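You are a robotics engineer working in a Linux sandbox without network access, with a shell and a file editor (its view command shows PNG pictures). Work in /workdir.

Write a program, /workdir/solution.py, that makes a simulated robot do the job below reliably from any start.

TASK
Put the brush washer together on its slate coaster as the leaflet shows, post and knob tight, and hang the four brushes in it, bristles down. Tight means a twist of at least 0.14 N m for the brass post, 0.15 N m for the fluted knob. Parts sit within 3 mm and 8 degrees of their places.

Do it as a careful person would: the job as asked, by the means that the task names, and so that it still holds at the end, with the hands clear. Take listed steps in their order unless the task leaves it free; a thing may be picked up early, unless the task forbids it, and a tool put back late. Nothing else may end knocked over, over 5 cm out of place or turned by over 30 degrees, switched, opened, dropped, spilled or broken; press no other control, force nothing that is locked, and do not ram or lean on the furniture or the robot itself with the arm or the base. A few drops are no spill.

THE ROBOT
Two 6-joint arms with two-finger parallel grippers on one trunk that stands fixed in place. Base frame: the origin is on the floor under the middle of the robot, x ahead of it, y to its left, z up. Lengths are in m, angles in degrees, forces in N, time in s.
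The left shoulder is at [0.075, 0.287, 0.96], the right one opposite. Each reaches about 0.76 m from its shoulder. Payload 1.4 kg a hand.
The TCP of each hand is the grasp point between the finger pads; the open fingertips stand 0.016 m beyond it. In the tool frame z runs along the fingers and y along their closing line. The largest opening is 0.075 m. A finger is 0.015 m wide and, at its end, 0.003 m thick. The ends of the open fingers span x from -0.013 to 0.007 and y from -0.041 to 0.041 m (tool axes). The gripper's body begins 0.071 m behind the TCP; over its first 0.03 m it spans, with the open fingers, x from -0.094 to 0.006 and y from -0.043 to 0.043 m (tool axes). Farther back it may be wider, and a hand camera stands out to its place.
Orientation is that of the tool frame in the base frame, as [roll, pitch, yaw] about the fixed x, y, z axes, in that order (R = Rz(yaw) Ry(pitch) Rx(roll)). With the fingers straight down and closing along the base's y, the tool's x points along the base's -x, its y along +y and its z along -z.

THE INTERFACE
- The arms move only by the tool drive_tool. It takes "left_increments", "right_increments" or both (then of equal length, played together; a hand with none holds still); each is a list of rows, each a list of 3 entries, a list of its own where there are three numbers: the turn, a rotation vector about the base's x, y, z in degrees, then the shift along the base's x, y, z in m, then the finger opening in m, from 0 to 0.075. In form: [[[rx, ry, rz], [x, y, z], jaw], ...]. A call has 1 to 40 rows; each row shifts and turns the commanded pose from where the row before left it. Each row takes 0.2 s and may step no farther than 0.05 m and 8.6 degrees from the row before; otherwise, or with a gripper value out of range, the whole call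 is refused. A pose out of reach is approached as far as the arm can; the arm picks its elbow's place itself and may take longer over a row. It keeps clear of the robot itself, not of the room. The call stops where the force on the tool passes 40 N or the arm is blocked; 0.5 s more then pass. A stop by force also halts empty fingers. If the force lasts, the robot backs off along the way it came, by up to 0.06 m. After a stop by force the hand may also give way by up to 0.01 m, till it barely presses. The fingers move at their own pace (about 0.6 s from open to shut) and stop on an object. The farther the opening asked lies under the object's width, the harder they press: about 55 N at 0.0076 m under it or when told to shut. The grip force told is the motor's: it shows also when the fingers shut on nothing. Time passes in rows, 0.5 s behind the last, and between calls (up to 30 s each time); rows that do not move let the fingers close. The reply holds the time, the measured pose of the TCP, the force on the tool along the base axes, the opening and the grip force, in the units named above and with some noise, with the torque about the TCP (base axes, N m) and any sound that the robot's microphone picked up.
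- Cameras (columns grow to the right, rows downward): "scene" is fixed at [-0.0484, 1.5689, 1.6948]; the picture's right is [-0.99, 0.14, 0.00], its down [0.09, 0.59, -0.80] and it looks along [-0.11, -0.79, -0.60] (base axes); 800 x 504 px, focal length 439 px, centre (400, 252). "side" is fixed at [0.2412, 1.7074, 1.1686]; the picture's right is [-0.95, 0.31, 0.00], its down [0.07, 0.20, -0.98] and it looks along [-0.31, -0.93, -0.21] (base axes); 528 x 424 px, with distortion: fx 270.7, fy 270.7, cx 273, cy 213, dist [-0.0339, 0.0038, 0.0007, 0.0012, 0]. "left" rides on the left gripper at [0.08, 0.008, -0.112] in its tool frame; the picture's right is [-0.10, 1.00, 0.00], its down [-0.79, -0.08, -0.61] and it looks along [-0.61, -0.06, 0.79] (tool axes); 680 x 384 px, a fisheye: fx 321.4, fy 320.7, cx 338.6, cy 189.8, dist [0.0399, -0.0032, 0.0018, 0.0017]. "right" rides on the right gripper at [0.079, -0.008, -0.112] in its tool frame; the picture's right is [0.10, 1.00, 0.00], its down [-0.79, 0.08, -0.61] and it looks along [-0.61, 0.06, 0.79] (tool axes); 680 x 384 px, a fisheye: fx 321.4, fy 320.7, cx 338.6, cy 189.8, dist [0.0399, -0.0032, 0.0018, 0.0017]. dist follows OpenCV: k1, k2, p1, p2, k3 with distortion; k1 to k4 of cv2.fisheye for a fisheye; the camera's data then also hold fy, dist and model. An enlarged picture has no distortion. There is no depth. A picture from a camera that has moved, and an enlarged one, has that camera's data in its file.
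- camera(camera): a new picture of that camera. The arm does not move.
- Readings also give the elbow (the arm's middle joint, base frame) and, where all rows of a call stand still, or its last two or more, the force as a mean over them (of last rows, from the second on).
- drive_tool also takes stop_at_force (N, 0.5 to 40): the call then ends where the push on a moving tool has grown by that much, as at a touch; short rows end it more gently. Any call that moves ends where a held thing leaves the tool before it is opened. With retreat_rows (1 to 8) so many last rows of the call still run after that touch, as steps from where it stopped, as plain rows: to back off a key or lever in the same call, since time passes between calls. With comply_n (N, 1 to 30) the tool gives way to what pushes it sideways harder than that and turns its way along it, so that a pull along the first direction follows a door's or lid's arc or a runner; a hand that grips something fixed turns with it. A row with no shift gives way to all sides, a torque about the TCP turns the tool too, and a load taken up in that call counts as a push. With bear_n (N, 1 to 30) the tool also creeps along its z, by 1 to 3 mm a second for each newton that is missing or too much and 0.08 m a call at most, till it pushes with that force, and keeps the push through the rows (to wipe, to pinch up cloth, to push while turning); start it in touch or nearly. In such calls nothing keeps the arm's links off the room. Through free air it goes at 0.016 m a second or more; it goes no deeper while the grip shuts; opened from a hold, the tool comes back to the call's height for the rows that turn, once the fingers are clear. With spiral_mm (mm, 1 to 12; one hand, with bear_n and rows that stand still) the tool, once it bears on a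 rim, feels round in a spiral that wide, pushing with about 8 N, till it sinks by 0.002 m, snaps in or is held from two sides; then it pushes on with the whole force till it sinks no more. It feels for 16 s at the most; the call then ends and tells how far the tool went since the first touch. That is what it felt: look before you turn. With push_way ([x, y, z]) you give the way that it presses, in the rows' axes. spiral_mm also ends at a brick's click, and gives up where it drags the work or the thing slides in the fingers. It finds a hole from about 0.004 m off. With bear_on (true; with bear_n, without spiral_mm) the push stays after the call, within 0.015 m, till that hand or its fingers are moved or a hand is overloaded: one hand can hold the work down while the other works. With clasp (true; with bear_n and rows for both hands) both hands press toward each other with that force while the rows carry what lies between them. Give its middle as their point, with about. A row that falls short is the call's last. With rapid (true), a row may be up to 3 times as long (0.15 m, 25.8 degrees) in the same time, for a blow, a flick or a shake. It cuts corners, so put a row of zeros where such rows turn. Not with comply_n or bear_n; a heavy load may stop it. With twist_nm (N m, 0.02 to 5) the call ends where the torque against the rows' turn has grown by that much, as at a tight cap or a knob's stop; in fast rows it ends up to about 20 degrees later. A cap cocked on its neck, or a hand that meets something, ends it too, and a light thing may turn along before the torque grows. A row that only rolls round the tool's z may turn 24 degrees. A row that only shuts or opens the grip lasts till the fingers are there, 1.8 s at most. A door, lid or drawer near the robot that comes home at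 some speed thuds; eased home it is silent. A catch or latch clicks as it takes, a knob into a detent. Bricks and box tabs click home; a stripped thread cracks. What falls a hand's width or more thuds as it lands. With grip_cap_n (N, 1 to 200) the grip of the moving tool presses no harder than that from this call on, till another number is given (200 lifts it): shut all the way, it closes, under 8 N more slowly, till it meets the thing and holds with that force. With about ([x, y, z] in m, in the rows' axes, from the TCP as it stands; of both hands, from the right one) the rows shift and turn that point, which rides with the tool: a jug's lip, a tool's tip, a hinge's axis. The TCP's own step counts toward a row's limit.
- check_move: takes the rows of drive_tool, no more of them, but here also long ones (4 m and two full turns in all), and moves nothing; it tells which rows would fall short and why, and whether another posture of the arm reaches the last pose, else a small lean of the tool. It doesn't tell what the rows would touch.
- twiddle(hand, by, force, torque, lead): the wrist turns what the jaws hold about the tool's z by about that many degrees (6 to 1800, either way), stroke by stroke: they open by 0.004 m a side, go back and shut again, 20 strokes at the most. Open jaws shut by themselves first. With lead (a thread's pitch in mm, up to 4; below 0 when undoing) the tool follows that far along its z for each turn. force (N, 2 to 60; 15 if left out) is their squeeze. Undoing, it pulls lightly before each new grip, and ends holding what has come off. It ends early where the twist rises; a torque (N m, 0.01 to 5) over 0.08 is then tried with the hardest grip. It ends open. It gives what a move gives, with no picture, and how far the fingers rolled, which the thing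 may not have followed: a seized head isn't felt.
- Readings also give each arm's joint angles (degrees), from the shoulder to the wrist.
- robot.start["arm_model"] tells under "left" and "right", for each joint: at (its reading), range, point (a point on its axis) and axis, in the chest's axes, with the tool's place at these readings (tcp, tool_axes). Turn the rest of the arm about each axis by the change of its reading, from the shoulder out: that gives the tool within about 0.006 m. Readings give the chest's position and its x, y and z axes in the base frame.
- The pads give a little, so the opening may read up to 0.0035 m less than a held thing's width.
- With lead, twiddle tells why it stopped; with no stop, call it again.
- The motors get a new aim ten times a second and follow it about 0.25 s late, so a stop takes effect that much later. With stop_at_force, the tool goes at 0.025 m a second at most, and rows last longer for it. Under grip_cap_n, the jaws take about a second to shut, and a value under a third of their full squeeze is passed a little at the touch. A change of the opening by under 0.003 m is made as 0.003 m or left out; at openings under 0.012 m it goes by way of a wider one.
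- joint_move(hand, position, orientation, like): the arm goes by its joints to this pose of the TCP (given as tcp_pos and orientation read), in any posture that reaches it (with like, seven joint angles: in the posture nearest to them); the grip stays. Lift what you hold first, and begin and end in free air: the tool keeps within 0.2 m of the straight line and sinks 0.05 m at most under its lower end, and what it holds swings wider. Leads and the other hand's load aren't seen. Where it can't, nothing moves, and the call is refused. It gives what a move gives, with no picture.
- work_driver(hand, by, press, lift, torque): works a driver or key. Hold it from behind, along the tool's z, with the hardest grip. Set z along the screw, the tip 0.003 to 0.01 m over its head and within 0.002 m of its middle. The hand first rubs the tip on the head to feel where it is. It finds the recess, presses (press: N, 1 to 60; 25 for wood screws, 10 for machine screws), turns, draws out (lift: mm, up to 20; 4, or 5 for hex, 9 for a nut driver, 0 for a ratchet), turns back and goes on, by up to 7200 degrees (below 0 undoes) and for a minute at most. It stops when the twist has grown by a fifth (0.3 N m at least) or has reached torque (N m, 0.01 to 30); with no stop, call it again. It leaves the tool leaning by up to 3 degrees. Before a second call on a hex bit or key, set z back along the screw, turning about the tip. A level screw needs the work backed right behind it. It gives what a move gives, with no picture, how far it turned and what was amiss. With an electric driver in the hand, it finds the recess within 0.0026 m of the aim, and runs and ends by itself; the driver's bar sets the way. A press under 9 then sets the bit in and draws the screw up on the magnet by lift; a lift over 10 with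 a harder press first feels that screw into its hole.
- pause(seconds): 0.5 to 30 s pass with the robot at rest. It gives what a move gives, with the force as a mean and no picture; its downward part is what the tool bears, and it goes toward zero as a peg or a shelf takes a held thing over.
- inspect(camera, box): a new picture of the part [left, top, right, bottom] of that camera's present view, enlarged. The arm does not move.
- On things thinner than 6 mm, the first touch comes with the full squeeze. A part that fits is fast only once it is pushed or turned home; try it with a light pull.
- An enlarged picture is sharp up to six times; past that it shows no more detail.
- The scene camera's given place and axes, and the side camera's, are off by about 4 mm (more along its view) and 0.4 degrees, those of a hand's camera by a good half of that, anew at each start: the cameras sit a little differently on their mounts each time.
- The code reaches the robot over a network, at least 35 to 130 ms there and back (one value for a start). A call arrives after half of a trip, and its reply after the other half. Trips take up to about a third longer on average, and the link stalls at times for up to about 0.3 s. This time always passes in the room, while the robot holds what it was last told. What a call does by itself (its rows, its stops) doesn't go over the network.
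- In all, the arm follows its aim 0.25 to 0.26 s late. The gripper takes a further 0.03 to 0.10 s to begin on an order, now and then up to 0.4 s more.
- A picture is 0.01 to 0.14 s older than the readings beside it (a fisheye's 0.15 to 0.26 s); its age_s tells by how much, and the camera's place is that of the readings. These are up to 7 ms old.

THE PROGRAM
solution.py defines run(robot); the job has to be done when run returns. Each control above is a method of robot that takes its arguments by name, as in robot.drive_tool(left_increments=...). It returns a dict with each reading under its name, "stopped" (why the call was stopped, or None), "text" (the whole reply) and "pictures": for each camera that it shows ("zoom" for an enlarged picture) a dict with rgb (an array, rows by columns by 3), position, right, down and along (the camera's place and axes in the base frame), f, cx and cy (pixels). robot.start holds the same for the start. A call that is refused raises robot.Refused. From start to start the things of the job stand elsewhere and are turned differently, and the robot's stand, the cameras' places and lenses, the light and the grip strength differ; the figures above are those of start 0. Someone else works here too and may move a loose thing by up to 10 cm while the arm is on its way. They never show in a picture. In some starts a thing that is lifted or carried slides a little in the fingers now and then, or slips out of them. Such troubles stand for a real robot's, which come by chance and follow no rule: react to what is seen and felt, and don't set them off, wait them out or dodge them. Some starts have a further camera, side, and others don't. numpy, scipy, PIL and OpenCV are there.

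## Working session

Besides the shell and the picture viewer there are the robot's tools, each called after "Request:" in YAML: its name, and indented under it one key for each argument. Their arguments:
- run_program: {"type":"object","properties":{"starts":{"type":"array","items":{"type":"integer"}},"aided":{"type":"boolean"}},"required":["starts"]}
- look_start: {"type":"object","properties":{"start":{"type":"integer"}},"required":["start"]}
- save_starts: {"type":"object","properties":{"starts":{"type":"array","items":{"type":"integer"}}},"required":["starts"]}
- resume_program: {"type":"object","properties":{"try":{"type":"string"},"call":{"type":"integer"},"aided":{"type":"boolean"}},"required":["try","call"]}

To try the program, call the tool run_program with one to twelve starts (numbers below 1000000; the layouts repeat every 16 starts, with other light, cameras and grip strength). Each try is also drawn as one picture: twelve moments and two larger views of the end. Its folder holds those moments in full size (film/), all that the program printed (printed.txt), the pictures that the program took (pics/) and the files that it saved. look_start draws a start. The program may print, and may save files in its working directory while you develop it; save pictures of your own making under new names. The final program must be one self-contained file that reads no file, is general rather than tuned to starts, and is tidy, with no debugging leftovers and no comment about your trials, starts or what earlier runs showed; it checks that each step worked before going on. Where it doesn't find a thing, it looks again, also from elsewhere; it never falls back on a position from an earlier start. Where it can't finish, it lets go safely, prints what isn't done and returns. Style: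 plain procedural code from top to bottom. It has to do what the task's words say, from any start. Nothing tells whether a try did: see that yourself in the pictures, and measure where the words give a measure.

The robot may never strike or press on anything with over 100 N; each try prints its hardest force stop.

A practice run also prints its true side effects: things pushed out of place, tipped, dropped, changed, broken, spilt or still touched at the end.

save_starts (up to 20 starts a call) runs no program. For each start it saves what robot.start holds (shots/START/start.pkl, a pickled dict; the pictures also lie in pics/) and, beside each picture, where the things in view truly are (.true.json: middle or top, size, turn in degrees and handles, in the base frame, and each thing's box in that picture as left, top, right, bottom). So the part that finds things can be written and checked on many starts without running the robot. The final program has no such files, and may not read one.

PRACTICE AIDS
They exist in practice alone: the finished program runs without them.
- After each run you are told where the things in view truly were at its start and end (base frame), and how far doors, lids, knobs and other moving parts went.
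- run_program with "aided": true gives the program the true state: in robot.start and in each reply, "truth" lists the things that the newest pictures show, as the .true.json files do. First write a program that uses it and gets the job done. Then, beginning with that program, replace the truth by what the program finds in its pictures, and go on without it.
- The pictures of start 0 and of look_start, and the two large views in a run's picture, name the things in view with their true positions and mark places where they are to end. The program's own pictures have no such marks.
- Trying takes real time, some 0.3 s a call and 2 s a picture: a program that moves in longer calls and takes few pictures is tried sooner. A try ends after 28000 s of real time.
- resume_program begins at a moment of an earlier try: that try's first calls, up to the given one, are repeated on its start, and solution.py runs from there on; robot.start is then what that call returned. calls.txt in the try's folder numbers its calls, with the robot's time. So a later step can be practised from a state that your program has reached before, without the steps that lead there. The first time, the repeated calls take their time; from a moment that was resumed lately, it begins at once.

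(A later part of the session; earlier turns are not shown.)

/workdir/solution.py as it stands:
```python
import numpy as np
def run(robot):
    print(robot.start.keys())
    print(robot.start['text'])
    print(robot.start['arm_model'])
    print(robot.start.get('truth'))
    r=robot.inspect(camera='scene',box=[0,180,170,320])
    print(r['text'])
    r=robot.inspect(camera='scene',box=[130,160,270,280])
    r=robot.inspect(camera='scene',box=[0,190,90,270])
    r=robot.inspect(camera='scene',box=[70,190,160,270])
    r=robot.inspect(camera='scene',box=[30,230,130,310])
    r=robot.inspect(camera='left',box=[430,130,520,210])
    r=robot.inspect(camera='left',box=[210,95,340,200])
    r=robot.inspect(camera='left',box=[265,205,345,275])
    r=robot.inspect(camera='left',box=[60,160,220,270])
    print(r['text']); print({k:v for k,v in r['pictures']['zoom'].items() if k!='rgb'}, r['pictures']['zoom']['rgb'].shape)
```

View /workdir/m.png

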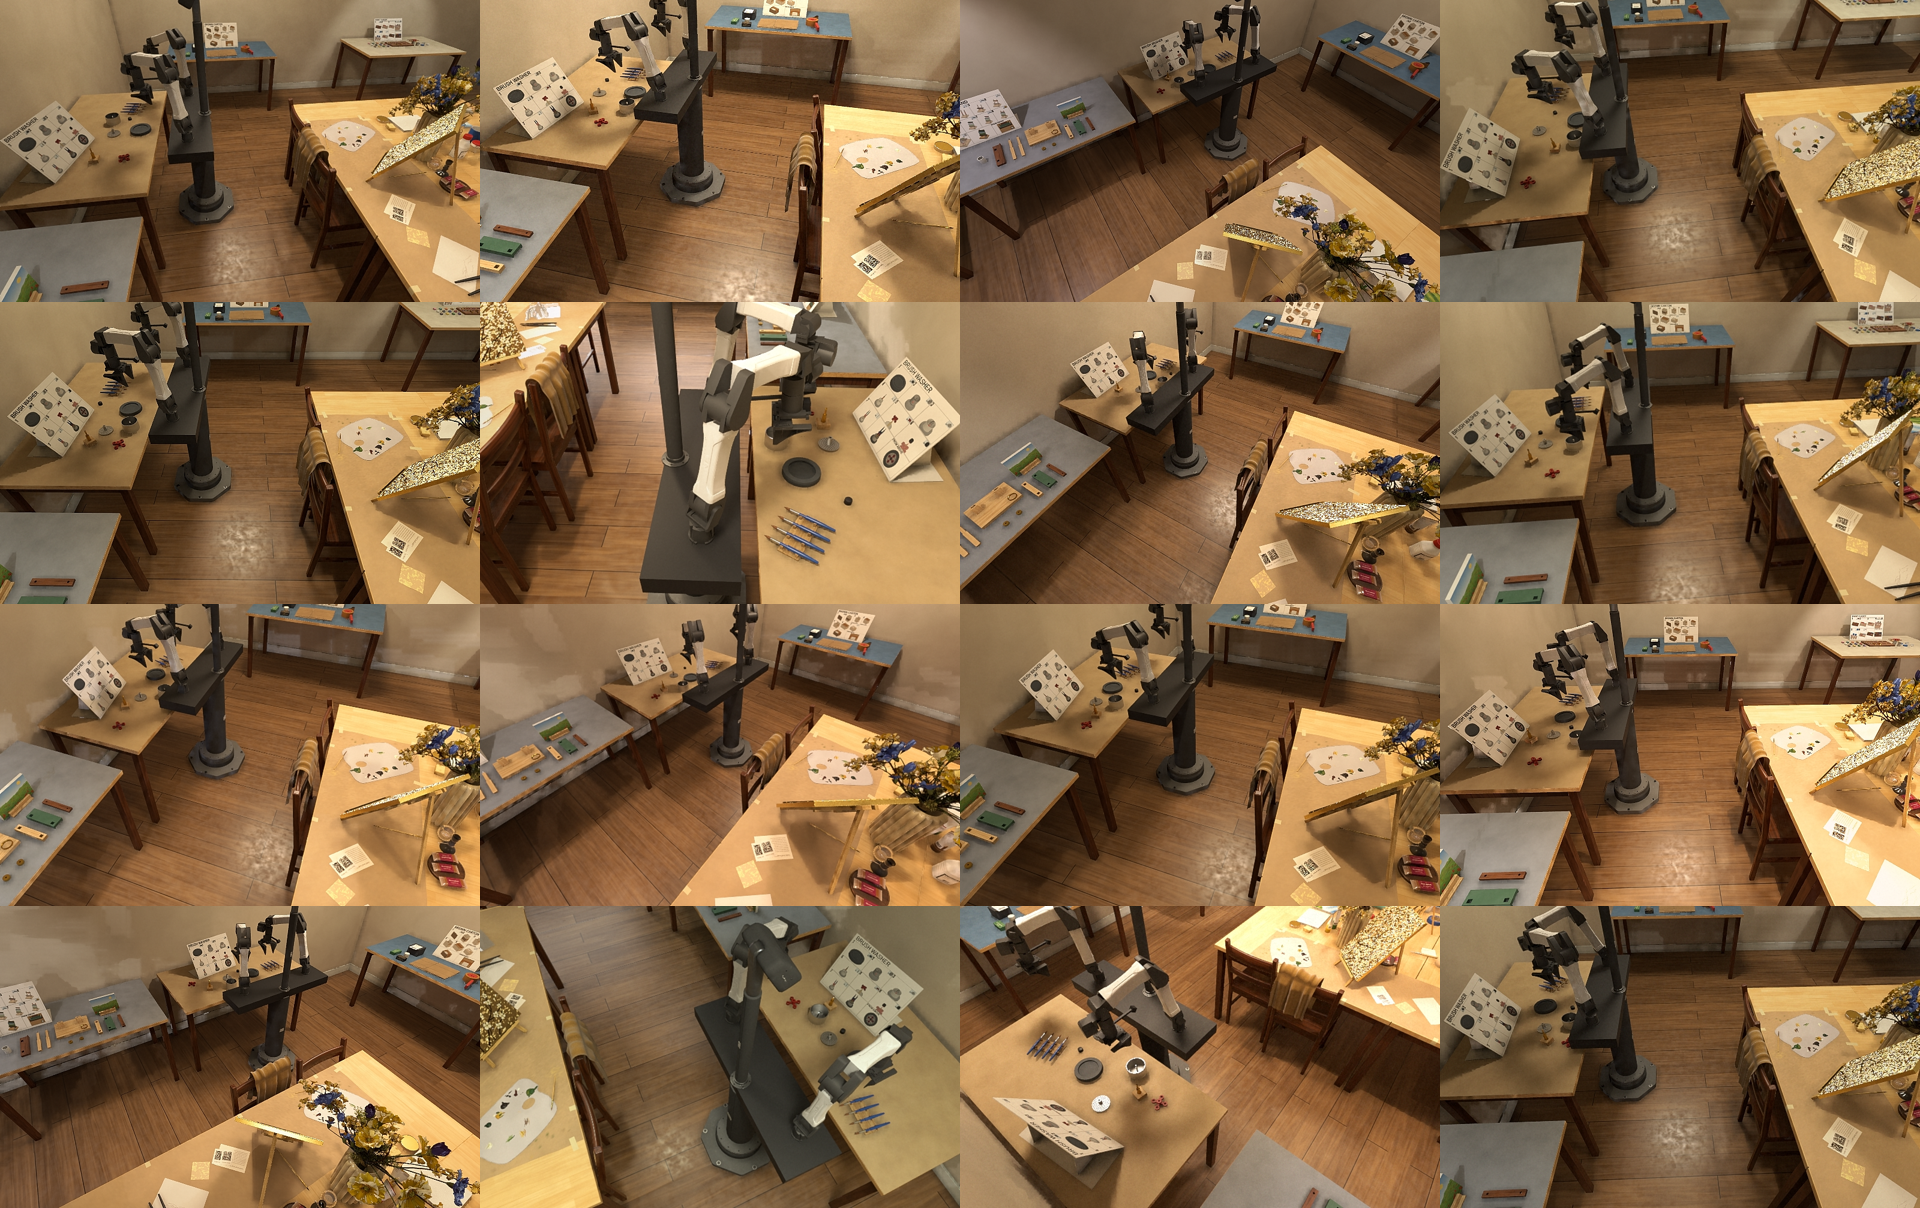

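```bash
cd /workdir; mkdir -p dev; cat > dev/base0.py <<'E'
import numpy as np, cv2, pickle, time
from scipy.spatial.transform import Rotation as Rot
np.set_printoptions(precision=4,suppress=True,linewidth=200)
DOWN=np.diag([-1.,1,-1])
def Rz(a): return Rot.from_euler('z',a,degrees=True).as_matrix()
def Ry(a): return Rot.from_euler('y',a,degrees=True).as_matrix()
def Rx(a): return Rot.from_euler('x',a,degrees=True).as_matrix()
def pose(r,h): return np.array(r[h+'_tcp_pos'],float),Rot.from_euler('xyz',r[h+'_orientation'],degrees=True).as_matrix()
S={}
def init(robot):
    S['r']=robot.start; S['robot']=robot
    for h in('left','right'):
        S[h]=pose(robot.start,h); S[h+'j']=robot.start[h+'_gripper_width']
def rows_to(p0,R0,p,R,jaw,step=0.04,ang=8):
    rv=Rot.from_matrix(R@R0.T).as_rotvec(degrees=True); d=np.array(p)-p0
    n=int(max(1,np.ceil(np.linalg.norm(d)/step),np.ceil(np.linalg.norm(rv)/ang)))
    return [[list(rv/n),list(d/n),jaw]]*n
def go(h,p,R,jaw=None,step=0.04,ang=8,still=0,**kw):
    if jaw is None: jaw=S[h+'j']
    S[h+'j']=jaw
    p0,R0=S[h]
    rows=rows_to(p0,R0,p,R,jaw,step,ang)+[[[0,0,0],[0,0,0],jaw]]*still
    r=S['robot'].drive_tool(**{h+'_increments':rows},**kw)
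    S[h]=(np.array(p,float),R); S['r']=r
    q,Q=pose(r,h)
    print('go',h,np.array(p),'err',(q-p)*1000,Rot.from_matrix(Q@R.T).as_rotvec(degrees=True),'F',r[h+'_ft_force'],'J',r[h+'_joint angles'],r['stopped'],list(r.get('pictures',{})))
    return r
def proj(pic,P):
    P=np.atleast_2d(P)-pic['position']
    c=np.stack([P@pic['right'],P@pic['down'],P@pic['along']],1)
    if pic.get('model')=='fisheye':
        rr=np.hypot(c[:,0],c[:,1]); t=np.arctan2(rr,c[:,2]); k=pic['dist']
        td=t*(1+k[0]*t**2+k[1]*t**4+k[2]*t**6+k[3]*t**8)
        return np.stack([pic['cx']+pic['f']*td*c[:,0]/rr,pic['cy']+pic['fy']*td*c[:,1]/rr],1)
    return np.stack([pic['cx']+pic['f']*c[:,0]/c[:,2],pic['cy']+pic['f']*c[:,1]/c[:,2]],1)
def truth(name):
    return [t for t in S['robot'].start['truth'] if name in t['name']]
E
cat dev/base0.py - > solution.py <<'E'
def run(robot):
    init(robot)
    r=go('left',[0.45,0.2,0.95],DOWN)
    print(r['text'])
    r=go('left',[0.45,0.2,0.95],DOWN,still=3)
    print(r['text'])
    r=go('left',[0.58,0.2,1.0],Ry(-35)@DOWN)
    robot.camera(camera='left')
    r=go('left',[0.60,0.2,1.05],Ry(-60)@DOWN)
    robot.camera(camera='left')
    r=go('left',[0.5,0.2,0.95],DOWN)
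    for nm in ['holder','post','plate','coaster']:
        c=np.array(truth(nm)[0]['centre'])
        go('left',c+[0.02,0,0.1],DOWN)
        pic=robot.camera(camera='left')['pictures']['left']
        u=proj(pic,c)[0]
        robot.inspect(camera='left',box=[int(u[0]-70),int(u[1]-70),int(u[0]+70),int(u[1]+70)])
    go('left',[0.3,0.3,1.0],DOWN)
    for nm in ['brush rest','knob','pot']:
        c=np.array(truth(nm)[0]['centre'])
        go('right',c+[0.02,0,0.1],DOWN)
        pic=robot.camera(camera='right')['pictures']['right']
        u=proj(pic,c)[0]
        robot.inspect(camera='right',box=[int(u[0]-70),int(u[1]-70),int(u[0]+70),int(u[1]+70)])
E

```

```text
(no output)
```

Request:
run_program:
  starts: [0]
  aided: true

```text
start 0: the program crashed; ended at 10 s after 10 calls; force stops 0; side effects: none; picture: runs/003_start0/film.png
truly, at the start (base frame, m): slate coaster middle [0.388, -0.022, 0.751], turned 1.0 degrees; steel rinsing pot middle [0.593, -0.163, 0.768], turned -94.0 degrees; sieve plate middle [0.557, -0.002, 0.76], turned 24.0 degrees; brush holder middle [0.438, 0.276, 0.751], turned 58.0 degrees; wash brush middle [0.487, -0.272, 0.76], turned -97.0 degrees; wash brush middle [0.482, -0.316, 0.76], turned -97.0 degrees; wash brush middle [0.476, -0.36, 0.76], turned -97.0 degrees; wash brush middle [0.47, -0.403, 0.76], turned -97.0 degrees; brass post middle [0.599, 0.276, 0.788], turned -87.0 degrees; fluted knob middle [0.489, -0.187, 0.749], turned -84.0 degrees; brush rest middle [0.479, -0.338, 0.751], turned -7.0 degrees
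truly, at the end (base frame, m): slate coaster middle [0.388, -0.022, 0.751], turned 1.0 degrees; steel rinsing pot middle [0.593, -0.163, 0.768], turned -94.0 degrees; sieve plate middle [0.557, -0.002, 0.76], turned 24.0 degrees; brush holder middle [0.438, 0.276, 0.751], turned 58.0 degrees; wash brush middle [0.487, -0.272, 0.76], turned -97.0 degrees; wash brush middle [0.482, -0.316, 0.76], turned -97.0 degrees; wash brush middle [0.476, -0.36, 0.76], turned -97.0 degrees; wash brush middle [0.47, -0.403, 0.76], turned -97.0 degrees; brass post middle [0.599, 0.276, 0.788], turned -87.0 degrees; fluted knob middle [0.489, -0.187, 0.749], turned -84.0 degrees; post block middle [0.599, 0.276, 0.752], turned -87.0 degrees; leaflet middle [0.799, 0.223, 0.873], turned -101.0 degrees; brush rest middle [0.479, -0.338, 0.751], turned -7.0 degrees
.7, -40.2]
right_elbow: [0.0911, -0.326, 1.223]
left joints allow a turn about the tool's z of: [130.0, -100.0]
chest position: [0.0001, 0.0001, 0.96]
chest axes: [[1.0, 0.0, 0.0], [0.0, 1.0, 0.0], [0.0, 0.0, 1.0]]
go left [0.45 0.2  0.95] err [1.  2.5 0.4] [ 0.2    -0.3     0.0005] F [-4.5, 0.5, -1.8] J [12.7, 41.4, 0.0, 54.9, 83.4, 90.3, 12.7] None []
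clock: 3.2
left_tcp_pos: [0.451, 0.2025, 0.9504]
left_orientation: [179.8, 0.3, 180.0]
left_ft_force: [-4.5, 0.5, -1.8]
left_mean force: [-3.58, 1.01, -1.63]
left_wrist_torque: [-0.01, -0.09, 0.02]
left_gripper_width: 0.075
left_grasp_force: 0.0
left_joint angles: [12.7, 41.4, 0.0, 54.9, 83.4, 90.3, 12.7]
left_elbow: [0.25, 0.2571, 1.158]
right_tcp_pos: [0.2371, -0.4901, 0.9601]
right_orientation: [-179.4, -0.4, 179.9]
right_ft_force: [-0.8, 0.3, 0.1]
right_mean force: [-0.11, 0.04, -0.12]
right_wrist_torque: [-0.04, -0.03, 0.0]
right_gripper_width: 0.075
right_grasp_force: 0.1
right_joint angles: [-40.3, 4.4, 0.0, 104.6, 70.9, 90.7, -40.2]
right_elbow: [0.0911, -0.326, 1.223]
left joints allow a turn about the tool's z of: [130.0, -100.0]
chest position: [0.0001, 0.0001, 0.96]
chest axes: [[1.0, 0.0, 0.0], [0.0, 1.0, 0.0], [0.0, 0.0, 1.0]]
go left [0.58 0.2  1.  ] err [ 0.4 -2.3 -5.1] [-0.1639  0.9001 -0.2134] F [-10.1, 2.2, -5.8] J [12.3, 39.3, 0.0, 51.9, 55.2, 96.6, 10.2] None []
go left [0.6  0.2  1.05] err [ 1.4  0.1 -3.2] [-0.152   0.2993  0.2406] F [5.9, -2.0, 2.4] J [13.4, 21.3, 0.0, 82.2, 17.4, 101.6, 7.1] None []
go left [0.5  0.2  0.95] err [17.1 -0.1 19.3] [ -0.0394 -11.3     -0.3987] F [-11.3, 1.4, -4.0] J [12.1, 52.7, 0.0, 29.4, 86.9, 92.3, 11.5] None []
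go left [0.458 0.276 0.851] err [16.4 -0.6 13.9] [  0.2812 -10.3005  -0.1725] F [7.8, -0.8, 1.0] J [3.4, 35.2, 0.0, 83.8, 50.7, 90.8, 3.2] None []
Traceback (most recent call last):
  File "solution.py", line 54, in run
    robot.inspect(camera='left',box=[int(u[0]-70),int(u[1]-70),int(u[0]+70),int(u[1]+70)])
    ~~~~~~~~~~~~~^^^^^^^^^^^^^^^^^^^^^^^^^^^^^^^^^^^^^^^^^^^^^^^^^^^^^^^^^^^^^^^^^^^^^^^^^
Refused: -57 is not a number from 0 to 384
```

```bash
cd /workdir; head -30 runs/003_start0/printed.txt; cat runs/003_start0/calls.txt; ls runs/003_start0/pics
```

```text
go left [0.45 0.2  0.95] err [0.9 2.4 0.3] [ 0.2    -0.3     0.0005] F [-11.6, 2.8, -4.0] J [12.8, 41.4, 0.0, 54.9, 83.4, 90.2, 12.7] None []
clock: 1.8
left_tcp_pos: [0.4509, 0.2024, 0.9503]
left_orientation: [179.8, 0.3, 180.0]
left_ft_force: [-11.6, 2.8, -4.0]
left_wrist_torque: [0.02, -0.05, 0.05]
left_gripper_width: 0.075
left_grasp_force: 0.0
left_joint angles: [12.8, 41.4, 0.0, 54.9, 83.4, 90.2, 12.7]
left_elbow: [0.25, 0.2571, 1.158]
right_tcp_pos: [0.2371, -0.4901, 0.9601]
right_orientation: [-179.4, -0.4, 179.9]
right_ft_force: [-0.1, 0.5, -0.5]
right_wrist_torque: [-0.02, -0.03, -0.02]
right_gripper_width: 0.075
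right_grasp_force: 0.1
right_joint angles: [-40.3, 4.4, 0.0, 104.6, 70.9, 90.7, -40.2]
right_elbow: [0.0911, -0.326, 1.223]
left joints allow a turn about the tool's z of: [130.0, -100.0]
chest position: [0.0001, 0.0001, 0.96]
chest axes: [[1.0, 0.0, 0.0], [0.0, 1.0, 0.0], [0.0, 0.0, 1.0]]
go left [0.45 0.2  0.95] err [1.  2.5 0.4] [ 0.2    -0.3     0.0005] F [-4.5, 0.5, -1.8] J [12.7, 41.4, 0.0, 54.9, 83.4, 90.3, 12.7] None []
clock: 3.2
left_tcp_pos: [0.451, 0.2025, 0.9504]
left_orientation: [179.8, 0.3, 180.0]
left_ft_force: [-4.5, 0.5, -1.8]
left_mean force: [-3.58, 1.01, -1.63]
left_wrist_torque: [-0.01, -0.09, 0.02]
left_gripper_width: 0.075
left_grasp_force: 0.0
1 1.8 s drive_tool
2 3.2 s drive_tool
3 4.7 s drive_tool
4 4.8 s camera
5 6.2 s drive_tool
6 6.3 s camera
7 8.2 s drive_tool
8 9.6 s drive_tool
9 9.7 s camera
000_left.json
000_left.png
000_right.json
000_right.png
000_scene.json
000_scene.png
000_side.json
000_side.png
004_left.json
004_left.png
007_left.json
007_left.png
010_left.json
010_left.png
```

```bash
cd /workdir; cat > kin_explore.py <<'E'
import pickle,numpy as np
from scipy.spatial.transform import Rotation as Rot
np.set_printoptions(precision=4,suppress=True,linewidth=200)
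for s in [0,1,7,13]:
  st=pickle.load(open(f'shots/{s}/start.pkl','rb'))
  for h in ['left','right']:
    m=st['arm_model'][h]
    idx=[0,1,3,4,5,6]
    q0=np.array(m['at'])[idx];P=np.array(m['point'])[idx];A=np.array(m['axis'])[idx]
    q=np.array([0,0,90,90,90,0.])
    R=np.eye(3);t=np.zeros(3)
    out=[]
    for i in range(6):
        a=A[i]/np.linalg.norm(A[i])
        out.append((R@P[i]+t,R@a))
        Ri=Rot.from_rotvec(a*np.radians(q[i]-q0[i])).as_matrix()
        t=t+R@(P[i]-Ri@P[i]);R=R@Ri
    print(s,h)
    for o in out: print('  ',*o)
    print('  tcp',R@m['tcp']+t, (R@np.array(m['tool_axes']).T).T.ravel())
  pic=st['pictures']['left']; print({k:v for k,v in pic.items() if k!='rgb'})
for s in range(16):
  st=pickle.load(open(f'shots/{s}/start.pkl','rb'))
  for h in ['left','right']:
    R=Rot.from_euler('xyz',st[h+'_orientation'],degrees=True).as_matrix(); pic=st['pictures'][h]
    print(s,h,R.T@(pic['position']-st[h+'_tcp_pos']),R.T@pic['right'],R.T@pic['along'],pic['f'],pic['cx'],pic['cy'],pic['fy'],pic['dist'],pic['rgb'].shape)
E
python3 kin_explore.py
```

```text
0 left
   [ 0.06    0.3    -0.0409] [ 0.  0. -1.]
   [ 0.08  0.3  -0.  ] [0.0001 1.     0.    ]
   [0.0799 0.3    0.264 ] [ 0.0001  1.     -0.    ]
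   [0.325 0.3   0.324] [ 0.0001  1.     -0.    ]
   [0.3645 0.3    0.2501] [ 1.     -0.0001  0.0001]
   [0.325  0.3    0.2147] [-0.0001 -0.0001  1.    ]
  tcp [0.281  0.3    0.0837] [-1.      0.     -0.0001 -0.0001  1.      0.0001  0.0001  0.0001 -1.    ]
0 right
   [ 0.06   -0.3    -0.0409] [0. 0. 1.]
   [ 0.08   -0.2999  0.    ] [-0.0001  1.      0.    ]
   [ 0.0799 -0.3     0.264 ] [-0.0001  1.     -0.    ]
   [ 0.325  -0.3     0.3241] [-0.0001  1.      0.    ]
   [ 0.3645 -0.3     0.25  ] [-1.     -0.0001 -0.0001]
   [ 0.325  -0.3     0.2148] [ 0.0001 -0.     -1.    ]
  tcp [ 0.281  -0.2999  0.0837] [-1.      0.     -0.     -0.      1.     -0.      0.0001 -0.     -1.    ]
{'position': array([0.1781, 0.0986, 1.1322]), 'right': array([ 0.1022,  0.9948, -0.0074]), 'down': array([ 0.7892, -0.0765,  0.6093]), 'along': array([ 0.6055, -0.0682, -0.7929]), 'f': 321.4, 'cx': 338.6, 'cy': 189.8, 'fy': 320.7, 'dist': array([ 0.0399, -0.0032,  0.0018,  0.0017]), 'model': 'fisheye', 'age_s': 0.216}
1 left
   [ 0.06    0.3    -0.0409] [ 0.  0. -1.]
   [ 0.08  0.3  -0.  ] [0. 1. 0.]
   [0.08   0.2999 0.264 ] [0. 1. 0.]
   [0.325 0.3   0.324] [ 0.  1. -0.]
   [0.3644 0.3    0.2499] [ 1.     -0.     -0.0001]
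   [0.325  0.3    0.2147] [ 0.0001 -0.      1.    ]
  tcp [0.281  0.3    0.0837] [-1.     -0.      0.0001 -0.      1.      0.     -0.0001  0.     -1.    ]
1 right
   [ 0.06   -0.3    -0.0409] [0. 0. 1.]
   [ 0.0799 -0.3     0.    ] [-0.0001  1.      0.    ]
   [ 0.08  -0.3    0.264] [-0.0001  1.     -0.    ]
   [ 0.325 -0.3    0.324] [-0.0001  1.     -0.    ]
   [ 0.3645 -0.3     0.2501] [-1.     -0.0001 -0.0001]
   [ 0.325  -0.3     0.2147] [ 0.0001  0.0001 -1.    ]
  tcp [ 0.281  -0.3     0.0837] [-1.     -0.     -0.0001 -0.      1.      0.0001  0.0001  0.0001 -1.    ]
{'position': array([0.2736, 0.1835, 1.073 ]), 'right': array([0.0987, 0.9951, 0.0049]), 'down': array([ 0.7863, -0.0811,  0.6125]), 'along': array([ 0.6098, -0.0565, -0.7905]), 'f': 321.4, 'cx': 338.6, 'cy': 189.8, 'fy': 320.7, 'dist': array([ 0.0399, -0.0032,  0.0018,  0.0017]), 'model': 'fisheye', 'age_s': 0.186}
7 left
   [ 0.06    0.3    -0.0409] [ 0.  0. -1.]
   [0.08   0.2999 0.    ] [0. 1. 0.]
   [0.08  0.3   0.264] [0. 1. 0.]
   [0.3249 0.3    0.324 ] [0. 1. 0.]
   [0.3645 0.3    0.25  ] [ 1. -0.  0.]
   [0.325  0.3    0.2147] [-0.  0.  1.]
  tcp [0.281  0.3    0.0837] [-1.      0.0001  0.      0.0001  1.     -0.      0.     -0.     -1.    ]
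7 right
   [ 0.06   -0.3    -0.0409] [0. 0. 1.]
   [ 0.08   -0.2999 -0.    ] [-0.  1.  0.]
   [ 0.0799 -0.3     0.264 ] [-0.  1. -0.]
   [ 0.325  -0.3     0.3241] [-0.  1. -0.]
   [ 0.3645 -0.3     0.25  ] [-1.     -0.     -0.0001]
   [ 0.325  -0.3     0.2148] [ 0.0001  0.0001 -1.    ]
  tcp [ 0.281  -0.2999  0.0837] [-1.      0.     -0.0002  0.      1.      0.0001  0.0001  0.0001 -1.    ]
{'position': array([0.1813, 0.4696, 1.0721]), 'right': array([0.0959, 0.9954, 0.0073]), 'down': array([ 0.7907, -0.0806,  0.6069]), 'along': array([ 0.6046, -0.0524, -0.7947]), 'f': 321.4, 'cx': 338.6, 'cy': 189.8, 'fy': 320.7, 'dist': array([ 0.0399, -0.0032,  0.0018,  0.0017]), 'model': 'fisheye', 'age_s': 0.19}
13 left
   [ 0.06    0.3    -0.0409] [ 0.  0. -1.]
   [0.08 0.3  0.  ] [0. 1. 0.]
   [0.08   0.2999 0.264 ] [ 0.  1. -0.]
   [0.325  0.2999 0.324 ] [0. 1. 0.]
   [0.3645 0.3    0.2499] [ 1.     -0.     -0.0001]
   [0.325  0.3    0.2147] [0. 0. 1.]
  tcp [0.281  0.3    0.0837] [-1.      0.      0.0001  0.0001  1.     -0.     -0.     -0.     -1.    ]
13 right
   [ 0.06   -0.3    -0.0409] [0. 0. 1.]
   [ 0.08   -0.2999  0.    ] [0. 1. 0.]
   [ 0.0801 -0.3     0.264 ] [0. 1. 0.]
   [ 0.325  -0.3     0.3239] [0. 1. 0.]
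   [ 0.3645 -0.3     0.25  ] [-1.      0.      0.0002]
   [ 0.325  -0.3     0.2146] [-0.0002 -0.0001 -1.    ]
  tcp [ 0.281  -0.3     0.0837] [-1.      0.      0.0002  0.      1.     -0.0001 -0.0002 -0.0001 -1.    ]
{'position': array([0.2071, 0.4297, 1.071 ]), 'right': array([0.0956, 0.9953, 0.0116]), 'down': array([ 0.7895, -0.0828,  0.6081]), 'along': array([ 0.6062, -0.0489, -0.7938]), 'f': 321.4, 'cx': 338.6, 'cy': 189.8, 'fy': 320.7, 'dist': array([ 0.0399, -0.0032,  0.0018,  0.0017]), 'model': 'fisheye', 'age_s': 0.156}
0 left [ 0.0792  0.0086 -0.1121] [-0.0988  0.9952  0.0001] [-0.6085 -0.0606  0.7912] 321.4 338.6 189.8 320.7 [ 0.0399 -0.0032  0.0018  0.0017] (384, 680, 3)
0 right [ 0.0796 -0.0079 -0.1122] [0.0957 0.9954 0.0007] [-0.6084  0.058   0.7916] 321.4 338.6 189.8 320.7 [ 0.0399 -0.0032  0.0018  0.0017] (384, 680, 3)
1 left [ 0.08    0.0073 -0.112 ] [-0.0987  0.9951  0.0005] [-0.6084 -0.0606  0.7913] 321.4 338.6 189.8 320.7 [ 0.0399 -0.0032  0.0018  0.0017] (384, 680, 3)
1 right [ 0.0793 -0.0077 -0.1124] [ 0.0965  0.9954 -0.0005] [-0.6093  0.0595  0.7907] 321.4 338.6 189.8 320.7 [ 0.0399 -0.0032  0.0018  0.0017] (384, 680, 3)
2 left [ 0.0785  0.0073 -0.112 ] [-0.0968  0.9953  0.001 ] [-0.6082 -0.06    0.7915] 321.4 338.6 189.8 320.7 [ 0.0399 -0.0032  0.0018  0.0017] (384, 680, 3)
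2 right [ 0.0796 -0.0075 -0.1124] [0.0976 0.9953 0.0007] [-0.6086  0.0591  0.7913] 321.4 338.6 189.8 320.7 [ 0.0399 -0.0032  0.0018  0.0017] (384, 680, 3)
3 left [ 0.0794  0.0068 -0.1121] [-0.0958  0.9954  0.0021] [-0.6098 -0.0603  0.7903] 321.4 338.6 189.8 320.7 [ 0.0399 -0.0032  0.0018  0.0017] (384, 680, 3)
3 right [ 0.0795 -0.0075 -0.1123] [0.0983 0.9952 0.0006] [-0.6099  0.0597  0.7903] 321.4 338.6 189.8 320.7 [ 0.0399 -0.0032  0.0018  0.0017] (384, 680, 3)
4 left [ 0.0791  0.0082 -0.1121] [-0.0963  0.9954 -0.0007] [-0.6088 -0.0583  0.7912] 321.4 338.6 189.8 320.7 [ 0.0399 -0.0032  0.0018  0.0017] (384, 680, 3)
4 right [ 0.0794 -0.008  -0.1121] [ 0.0987  0.9951 -0.0007] [-0.6083  0.0609  0.7914] 321.4 338.6 189.8 320.7 [ 0.0399 -0.0032  0.0018  0.0017] (384, 680, 3)
5 left [ 0.0799  0.0074 -0.112 ] [-0.0978  0.9952  0.002 ] [-0.6089 -0.0614  0.7908] 321.4 338.6 189.8 320.7 [ 0.0399 -0.0032  0.0018  0.0017] (384, 680, 3)
5 right [ 0.0795 -0.0076 -0.1122] [0.0984 0.9952 0.0022] [-0.6095  0.0585  0.7906] 321.4 338.6 189.8 320.7 [ 0.0399 -0.0032  0.0018  0.0017] (384, 680, 3)
6 left [ 0.0793  0.0069 -0.1119] [-0.0956  0.9954 -0.0001] [-0.6098 -0.0586  0.7904] 321.4 338.6 189.8 320.7 [ 0.0399 -0.0032  0.0018  0.0017] (384, 680, 3)
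6 right [ 0.0795 -0.0076 -0.1121] [ 0.0993  0.9951 -0.0002] [-0.6094  0.061   0.7905] 321.4 338.6 189.8 320.7 [ 0.0399 -0.0032  0.0018  0.0017] (384, 680, 3)
7 left [ 0.08    0.0088 -0.1119] [-0.0976  0.9953  0.0026] [-0.6087 -0.0617  0.7909] 321.4 338.6 189.8 320.7 [ 0.0399 -0.0032  0.0018  0.0017] (384, 680, 3)
7 right [ 0.0794 -0.0082 -0.1124] [0.0973 0.9952 0.0011] [-0.6083  0.0585  0.7915] 321.4 338.6 189.8 320.7 [ 0.0399 -0.0032  0.0018  0.0017] (384, 680, 3)
8 left [ 0.08    0.0082 -0.112 ] [-0.0963  0.9954 -0.0014] [-0.6095 -0.0578  0.7906] 321.4 338.6 189.8 320.7 [ 0.0399 -0.0032  0.0018  0.0017] (384, 680, 3)
8 right [ 0.0794 -0.008  -0.1122] [0.0987 0.9951 0.0004] [-0.6103  0.0602  0.79  ] 321.4 338.6 189.8 320.7 [ 0.0399 -0.0032  0.0018  0.0017] (384, 680, 3)
9 left [ 0.0805  0.0077 -0.1121] [-0.097   0.9953 -0.0002] [-0.6095 -0.0592  0.7905] 321.4 338.6 189.8 320.7 [ 0.0399 -0.0032  0.0018  0.0017] (384, 680, 3)
9 right [ 0.0791 -0.0079 -0.1122] [ 0.0986  0.9952 -0.0006] [-0.6099  0.0609  0.7901] 321.4 338.6 189.8 320.7 [ 0.0399 -0.0032  0.0018  0.0017] (384, 680, 3)
10 left [ 0.08    0.007  -0.1119] [-0.0975  0.9953  0.0004] [-0.6099 -0.0601  0.7903] 321.4 338.6 189.8 320.7 [ 0.0399 -0.0032  0.0018  0.0017] (384, 680, 3)
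10 right [ 0.0792 -0.0075 -0.1121] [0.0974 0.9952 0.0008] [-0.609   0.059   0.7909] 321.4 338.6 189.8 320.7 [ 0.0399 -0.0032  0.0018  0.0017] (384, 680, 3)
11 left [ 0.0786  0.0078 -0.112 ] [-0.0977  0.9952 -0.0005] [-0.609  -0.0593  0.791 ] 321.4 338.6 189.8 320.7 [ 0.0399 -0.0032  0.0018  0.0017] (384, 680, 3)
11 right [ 0.0799 -0.0077 -0.1121] [ 0.0973  0.9953 -0.0003] [-0.6088  0.0596  0.7911] 321.4 338.6 189.8 320.7 [ 0.0399 -0.0032  0.0018  0.0017] (384, 680, 3)
12 left [ 0.0794  0.0069 -0.1121] [-0.098   0.9952  0.    ] [-0.6081 -0.0599  0.7915] 321.4 338.6 189.8 320.7 [ 0.0399 -0.0032  0.0018  0.0017] (384, 680, 3)
12 right [ 0.0795 -0.0076 -0.1124] [0.0979 0.9952 0.0011] [-0.6078  0.0589  0.7919] 321.4 338.6 189.8 320.7 [ 0.0399 -0.0032  0.0018  0.0017] (384, 680, 3)
13 left [ 0.0789  0.007  -0.1121] [-0.0973  0.9952  0.0002] [-0.6089 -0.0596  0.791 ] 321.4 338.6 189.8 320.7 [ 0.0399 -0.0032  0.0018  0.0017] (384, 680, 3)
13 right [ 0.0798 -0.0078 -0.1121] [ 0.0984  0.9951 -0.0002] [-0.6084  0.0603  0.7915] 321.4 338.6 189.8 320.7 [ 0.0399 -0.0032  0.0018  0.0017] (384, 680, 3)
14 left [ 0.0806  0.0078 -0.1119] [-0.0974  0.9953  0.0001] [-0.6091 -0.0596  0.7909] 321.4 338.6 189.8 320.7 [ 0.0399 -0.0032  0.0018  0.0017] (384, 680, 3)
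14 right [ 0.0793 -0.0075 -0.1122] [0.0974 0.9952 0.0002] [-0.6087  0.0594  0.7911] 321.4 338.6 189.8 320.7 [ 0.0399 -0.0032  0.0018  0.0017] (384, 680, 3)
15 left [ 0.0793  0.0089 -0.1121] [-0.0948  0.9955 -0.0004] [-0.6089 -0.0577  0.7911] 321.4 338.6 189.8 320.7 [ 0.0399 -0.0032  0.0018  0.0017] (384, 680, 3)
15 right [ 0.0794 -0.0079 -0.1122] [0.1008 0.995  0.0003] [-0.6096  0.0615  0.7903] 321.4 338.6 189.8 320.7 [ 0.0399 -0.0032  0.0018  0.0017] (384, 680, 3)
```

View /workdir/runs/003_start0/pics/007_left.png

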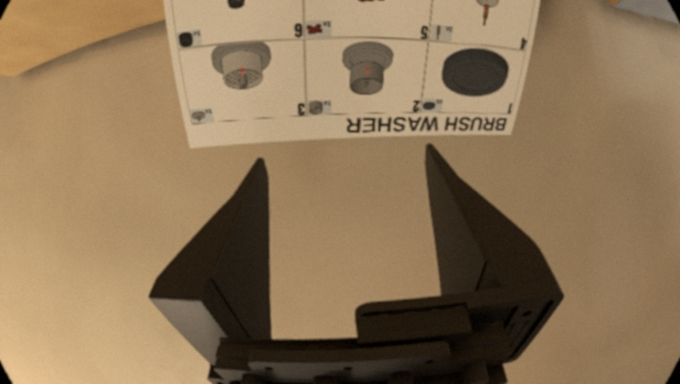

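```bash
cd /workdir; cat > dev/kin0.py <<'E'
SIDE={'left':1,'right':-1}
LO=np.array([-148,-88,2,-88,2,-118.]);HI=np.array([173,118,175,88,178,118.])
FORE=np.hypot(0.245,0.06);FA=np.degrees(np.arctan2(0.06,0.245))
def fk(h,q):
    s=SIDE[h]
    R1=Rz(-s*q[0]); R2=R1@Ry(q[1]); R3=R2@Ry(q[2]-90); R4=R3@Ry(q[3]-90)
    R6=R4@Rx(s*(q[4]-90))@Rz(s*q[5])@DOWN
    sh=np.array([0.06,0.3*s,0.96])+R1@[0.02,0,0]
    el=sh+R2@[0,0,0.264]; w=el+R3@[0.245,0,0.06]; W=w+R4@[0,0,-0.074]
    return W+R6@[0.044,0,0.1663],R6
def ik(h,p,R):
    s=SIDE[h]
    W=np.array(p)-R@[0.044,0,0.1663]-[0.06,0.3*s,0.96]
    az=np.degrees(np.arctan2(W[1],W[0]))
    a,b,c=Rot.from_matrix(Rz(-az)@R@DOWN).as_euler('YXZ',degrees=True)
    w=Rz(-az)@W+Ry(a)@[0,0,0.074]-[0.02,0,0]
    d=np.linalg.norm(w); cs=(d*d-0.264**2-FORE**2)/(2*0.264*FORE)
    if abs(cs)>1: return None
    e=np.arccos(cs)
    q2=np.degrees(np.arctan2(w[0],w[2])-np.arctan2(FORE*np.sin(e),0.264+FORE*np.cos(e)))
    q3=np.degrees(e)+FA
    return np.array([-s*az,q2,q3,a+180-q2-q3,90+s*b,s*c])
def margin(h,p,R):
    q=ik(h,p,R)
    if q is None: return -99
    return min((q-LO).min(),(HI-q).min(),q[2]-FA-15)
def azim(h,p): return np.degrees(np.arctan2(p[1]-0.3*SIDE[h],p[0]-0.06))
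E
cat dev/base0.py dev/kin0.py - > t.py <<'E'
print(fk('left',[12.8, 41.4, 54.9, 83.4, 90.2, 12.7]))
print(ik('left',[0.4509, 0.2024, 0.9503],Rot.from_euler('xyz',[179.8, 0.3, 180.0],degrees=True).as_matrix()))
print(ik('right',[0.2371, -0.4901, 0.9601],Rot.from_euler('xyz',[-179.5, -0.4, 179.9],degrees=True).as_matrix()))
print(ik('left',[0.6014,0.2001,1.0468],Ry(-59.7)@DOWN))
for z in [0.75,0.8,0.85,0.9,0.95,1.0,1.05]:
  out=[]
  for tilt,roll in [(0,0),(0,60),(0,90),(0,110),(10,0),(15,0),(20,0),(30,0),(45,0),(60,0),(90,0)]:
    ok=[r for r in np.arange(0.05,0.9,0.005) if margin('left',[0.06+r,0.3,z],Rz(roll)@Ry(-tilt)@DOWN)>1]
    out.append(f'{tilt}/{roll}: {min(ok):.2f}-{max(ok):.3f}' if ok else '-')
  print(z,' | '.join(out))
E
python3 t.py
cat dev/base0.py dev/kin0.py - > solution.py <<'E'
def view(h,c,tilt,dist,yaw=None,half=70,up=20):
    c=np.array(c)
    if yaw is None: yaw=azim(h,c)
    R=Rz(yaw)@Ry(-tilt)@DOWN
    a=np.radians(37.6-up)
    p=c-R@(np.array([-np.sin(a),0,np.cos(a)])*dist+[0.0795,0,-0.112])
    print('margin',margin(h,p,R))
    if margin(h,p,R)<0: return
    go(h,p,R,still=1)
    pic=S['robot'].camera(camera=h)['pictures'][h]
    u=proj(pic,c)[0]
    u=np.clip(u,half,[680-half,384-half])
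    S['robot'].inspect(camera=h,box=[int(u[0]-half),int(u[1]-half),int(u[0]+half),int(u[1]+half)])
def run(robot):
    init(robot)
    view('left',[0.799,0.223,0.873],40,0.36,yaw=-10,half=190,up=10)
    robot.inspect(camera='left',box=[200,0,340,140])
    robot.inspect(camera='left',box=[340,0,480,140])
    robot.inspect(camera='left',box=[200,100,340,240])
    robot.inspect(camera='left',box=[340,100,480,240])
    go('left',[0.5,0.25,0.98],Ry(-30)@DOWN)
    view('left',truth('post')[0]['centre'],30,0.24,half=80)
    view('left',truth('holder')[0]['centre'],0,0.2)
    view('left',truth('holder')[0]['centre'],30,0.2)
    view('left',truth('plate')[0]['centre'],30,0.2,half=80)
    view('left',truth('coaster')[0]['centre'],0,0.22,half=110)
    go('left',[0.3,0.3,1.0],DOWN)
    view('right',truth('rest')[0]['centre'],0,0.25,half=130)
    view('right',truth('rest')[0]['centre'],20,0.25,half=130,yaw=60)
    view('right',truth('knob')[0]['centre'],10,0.18,half=50)
    view('right',truth('pot')[0]['centre'],15,0.22,half=90)
    view('right',truth('pot')[0]['centre'],45,0.22,half=90)
E
```

```text
(array([0.451 , 0.2018, 0.9502]), array([[-1.    ,  0.0017,  0.0059],
       [ 0.0017,  1.    ,  0.0022],
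       [-0.0059,  0.0023, -1.    ]]))
[12.7462 41.3963 54.8961 83.4591 90.2613 12.7462]
[-40.3353   4.4274 104.5947  70.9603  90.6401 -40.2371]
[ 13.3791  21.3374  82.2208  17.4331 101.5243   6.8428]
0.75 0/0: 0.07-0.485 | 0/60: 0.07-0.505 | 0/90: 0.09-0.525 | 0/110: 0.11-0.540 | 10/0: 0.10-0.525 | 15/0: 0.12-0.545 | 20/0: 0.14-0.570 | 30/0: 0.19-0.610 | 45/0: 0.25-0.665 | 60/0: 0.33-0.710 | 90/0: 0.59-0.740
0.8 0/0: 0.05-0.480 | 0/60: 0.05-0.500 | 0/90: 0.05-0.520 | 0/110: 0.06-0.535 | 10/0: 0.05-0.520 | 15/0: 0.07-0.540 | 20/0: 0.10-0.565 | 30/0: 0.16-0.605 | 45/0: 0.24-0.665 | 60/0: 0.30-0.715 | 90/0: 0.57-0.755
0.85 0/0: 0.05-0.470 | 0/60: 0.05-0.490 | 0/90: 0.05-0.510 | 0/110: 0.05-0.525 | 10/0: 0.05-0.510 | 15/0: 0.05-0.530 | 20/0: 0.05-0.555 | 30/0: 0.07-0.595 | 45/0: 0.14-0.660 | 60/0: 0.28-0.715 | 90/0: 0.53-0.765
0.9 0/0: 0.05-0.450 | 0/60: 0.05-0.470 | 0/90: 0.05-0.490 | 0/110: 0.05-0.505 | 10/0: 0.05-0.495 | 15/0: 0.05-0.515 | 20/0: 0.05-0.535 | 30/0: 0.05-0.580 | 45/0: 0.11-0.650 | 60/0: 0.18-0.705 | 90/0: 0.47-0.770
0.95 0/0: 0.05-0.410 | 0/60: 0.05-0.430 | 0/90: 0.07-0.455 | 0/110: 0.08-0.470 | 10/0: 0.05-0.470 | 15/0: 0.05-0.490 | 20/0: 0.05-0.515 | 30/0: 0.05-0.560 | 45/0: 0.09-0.630 | 60/0: 0.16-0.695 | 90/0: 0.34-0.770
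1.0 0/0: 0.10-0.345 | 0/60: 0.12-0.365 | 0/90: 0.14-0.385 | 0/110: 0.15-0.400 | 10/0: 0.08-0.430 | 15/0: 0.07-0.465 | 20/0: 0.07-0.485 | 30/0: 0.06-0.535 | 45/0: 0.09-0.605 | 60/0: 0.12-0.675 | 90/0: 0.29-0.760
1.05 - | - | - | - | 10/0: 0.16-0.350 | 15/0: 0.13-0.405 | 20/0: 0.11-0.445 | 30/0: 0.08-0.500 | 45/0: 0.09-0.575 | 60/0: 0.12-0.650 | 90/0: 0.22-0.750
```

Request:
run_program:
  starts: [0]
  aided: true

```text
start 0: the program ran to its end; ended at 24 s after 33 calls; force stops 0; side effects: none; picture: runs/004_start0/film.png
truly, at the start (base frame, m): slate coaster middle [0.388, -0.022, 0.751], turned 1.0 degrees; steel rinsing pot middle [0.593, -0.163, 0.768], turned -94.0 degrees; sieve plate middle [0.557, -0.002, 0.76], turned 24.0 degrees; brush holder middle [0.438, 0.276, 0.751], turned 58.0 degrees; wash brush middle [0.487, -0.272, 0.76], turned -97.0 degrees; wash brush middle [0.482, -0.316, 0.76], turned -97.0 degrees; wash brush middle [0.476, -0.36, 0.76], turned -97.0 degrees; wash brush middle [0.47, -0.403, 0.76], turned -97.0 degrees; brass post middle [0.599, 0.276, 0.788], turned -87.0 degrees; fluted knob middle [0.489, -0.187, 0.749], turned -84.0 degrees; brush rest middle [0.479, -0.338, 0.751], turned -7.0 degrees
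truly, at the end (base frame, m): slate coaster middle [0.388, -0.022, 0.751], turned 1.0 degrees; steel rinsing pot middle [0.593, -0.163, 0.768], turned -94.0 degrees; sieve plate middle [0.557, -0.002, 0.76], turned 24.0 degrees; brush holder middle [0.438, 0.276, 0.751], turned 58.0 degrees; wash brush middle [0.487, -0.272, 0.76], turned -97.0 degrees; wash brush middle [0.482, -0.316, 0.76], turned -97.0 degrees; wash brush middle [0.476, -0.36, 0.76], turned -97.0 degrees; wash brush middle [0.47, -0.403, 0.76], turned -97.0 degrees; brass post middle [0.599, 0.276, 0.788], turned -87.0 degrees; fluted knob middle [0.489, -0.187, 0.749], turned -84.0 degrees; brush rest middle [0.479, -0.338, 0.751], turned -7.0 degrees; post block middle [0.599, 0.276, 0.752], turned -87.0 degrees
margin 37.26008062837221
go left [0.6021 0.2577 0.9755] err [-1.1938  0.9801  0.91  ] [0.0344 0.197  0.2   ] F [-4.3, 0.7, -1.3] J [3.5, 34.9, 0.0, 66.0, 39.4, 86.0, -4.8] None []
go left [0.5  0.25 0.98] err [-0.7 -1.  -1.2] [-0.0866  0.0002 -0.25  ] F [9.4, -1.5, 2.9] J [7.3, 19.6, 0.0, 84.0, 46.5, 93.5, 6.1] None []
margin 55.73624894357495
go left [0.5467 0.2783 0.8926] err [-2.7716  0.57    0.9123] [0.104  0.3959 0.1992] F [-2.9, -0.7, -1.1] J [2.6, 31.7, 0.0, 85.9, 32.8, 90.2, 0.1] None []
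margin 30.389017017955567
go left [0.457  0.2748 0.8296] err [0.4122 0.8056 1.4619] [-0.0998  0.0064 -0.067 ] F [-1.5, -0.1, -0.1] J [3.5, 43.8, 0.0, 78.3, 57.9, 89.9, -0.3] None []
margin 44.884723099867614
go left [0.4152 0.2774 0.8286] err [ 1.3961 -0.4474 -0.2156] [0.1055 0.2939 0.0827] F [2.5, -0.1, -0.7] J [3.7, 13.1, 0.0, 129.5, 7.7, 90.2, 0.1] None []
margin 34.30808375106936
go left [0.5375 0.0099 0.8376] err [2.9207 2.9383 1.5844] [-0.2293 -0.2118  0.1346] F [9.1, -4.9, -0.1] J [30.8, 52.5, 0.0, 63.1, 34.1, 89.8, -0.3] None []
margin -2.349465126729342
go left [0.3 0.3 1. ] err [-1.4  0.2 -2.1] [-0.2006  0.6998  0.1012] F [-1.0, -1.3, -3.6] J [-0.2, 3.0, 0.0, 97.5, 80.2, 89.8, -0.1] None []
margin 15.877248041575015
go right [ 0.4829 -0.3384  0.8773] err [ 0.2084 -2.6471  1.5023] [-0.0271 -0.2988 -0.0179] F [3.0, -1.9, 0.4] J [-5.5, 48.0, 0.0, 59.7, 72.0, 90.0, -0.3] None []
margin 34.925821690085726
go right [ 0.4592 -0.3722  0.871 ] err [ 0.8622  0.1292 -2.5174] [-0.2514  0.3636 -0.2323] F [2.6, 0.3, -1.1] J [-12.1, 30.4, 0.0, 90.5, 53.0, 71.4, -70.9] None []
margin 39.486850202277324
go right [ 0.5029 -0.1833  0.812 ] err [ 0.3257  0.9455 -0.0232] [0.0952 0.0254 0.3607] F [6.7, 1.3, -0.3] J [14.8, 49.1, 0.0, 72.3, 48.6, 89.8, -0.2] None []
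margin -99
margin 64.45434877208193
go right [ 0.535  -0.1779  0.8463] err [-0.4776  0.6138 -4.863 ] [-0.2431  0.6603 -0.0853] F [2.6, 1.1, -0.4] J [14.6, 29.1, 0.0, 110.2, -3.6, 90.3, 0.1] None []
```

```bash
cd /workdir; ls runs/004_start0/pics | grep png | tr '\n' ' '; cat > mont.py <<'E'
import sys
from PIL import Image,ImageDraw
def mont(files,cols,w,out='m.png',rot=0):
    ims=[Image.open(f).convert('RGB') for f in files]
    ims=[im.resize((w,int(im.height*w/im.width)),Image.LANCZOS).rotate(rot) for im in ims]
    hs=[max(im.height for im in ims[i:i+cols]) for i in range(0,len(ims),cols)]
    W=Image.new('RGB',(cols*w,sum(hs)))
    for i,im in enumerate(ims):
        ImageDraw.Draw(im).text((3,3),files[i].split('/')[-1],fill=(255,255,0))
        W.paste(im,(i%cols*w,sum(hs[:i//cols])))
    W.save(out)
if __name__=='__main__':
    mont(sys.argv[4:],int(sys.argv[1]),int(sys.argv[2]),rot=int(sys.argv[3]))
E
cd runs/004_start0/pics; F=$(ls *zoom.png); set -- $F; cd /workdir; python3 mont.py 2 680 180 runs/004_start0/pics/{$2,$3,$4,$5}; cp m.png m2.png;  python3 mont.py 1 900 180 runs/004_start0/pics/$1
```

```text
000_left.png 000_right.png 000_scene.png 000_side.png 002_left.png 003_zoom.png 004_zoom.png 005_zoom.png 006_zoom.png 007_zoom.png 011_left.png 012_zoom.png 014_left.png 015_zoom.png 017_left.png 018_zoom.png 021_left.png 022_zoom.png 026_right.png 027_zoom.png 029_right.png 030_zoom.png 032_right.png 033_zoom.png 036_right.png 037_zoom.png 
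```

View /workdir/m.png

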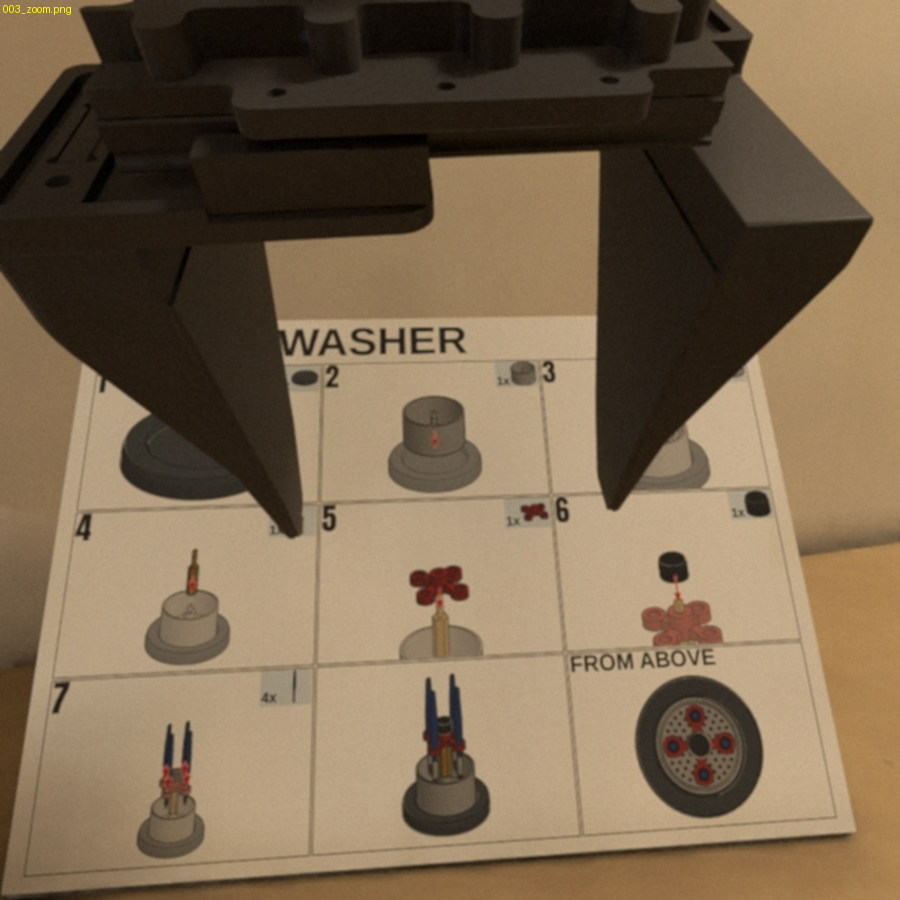

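```bash
cd /workdir; python3 mont.py 3 600 180 runs/004_start0/pics/{012,015,018,022,033,037}_zoom.png; cp m.png m3.png; python3 mont.py 2 800 180 runs/004_start0/pics/{027,030}_zoom.png
```

```text
(no output)
```

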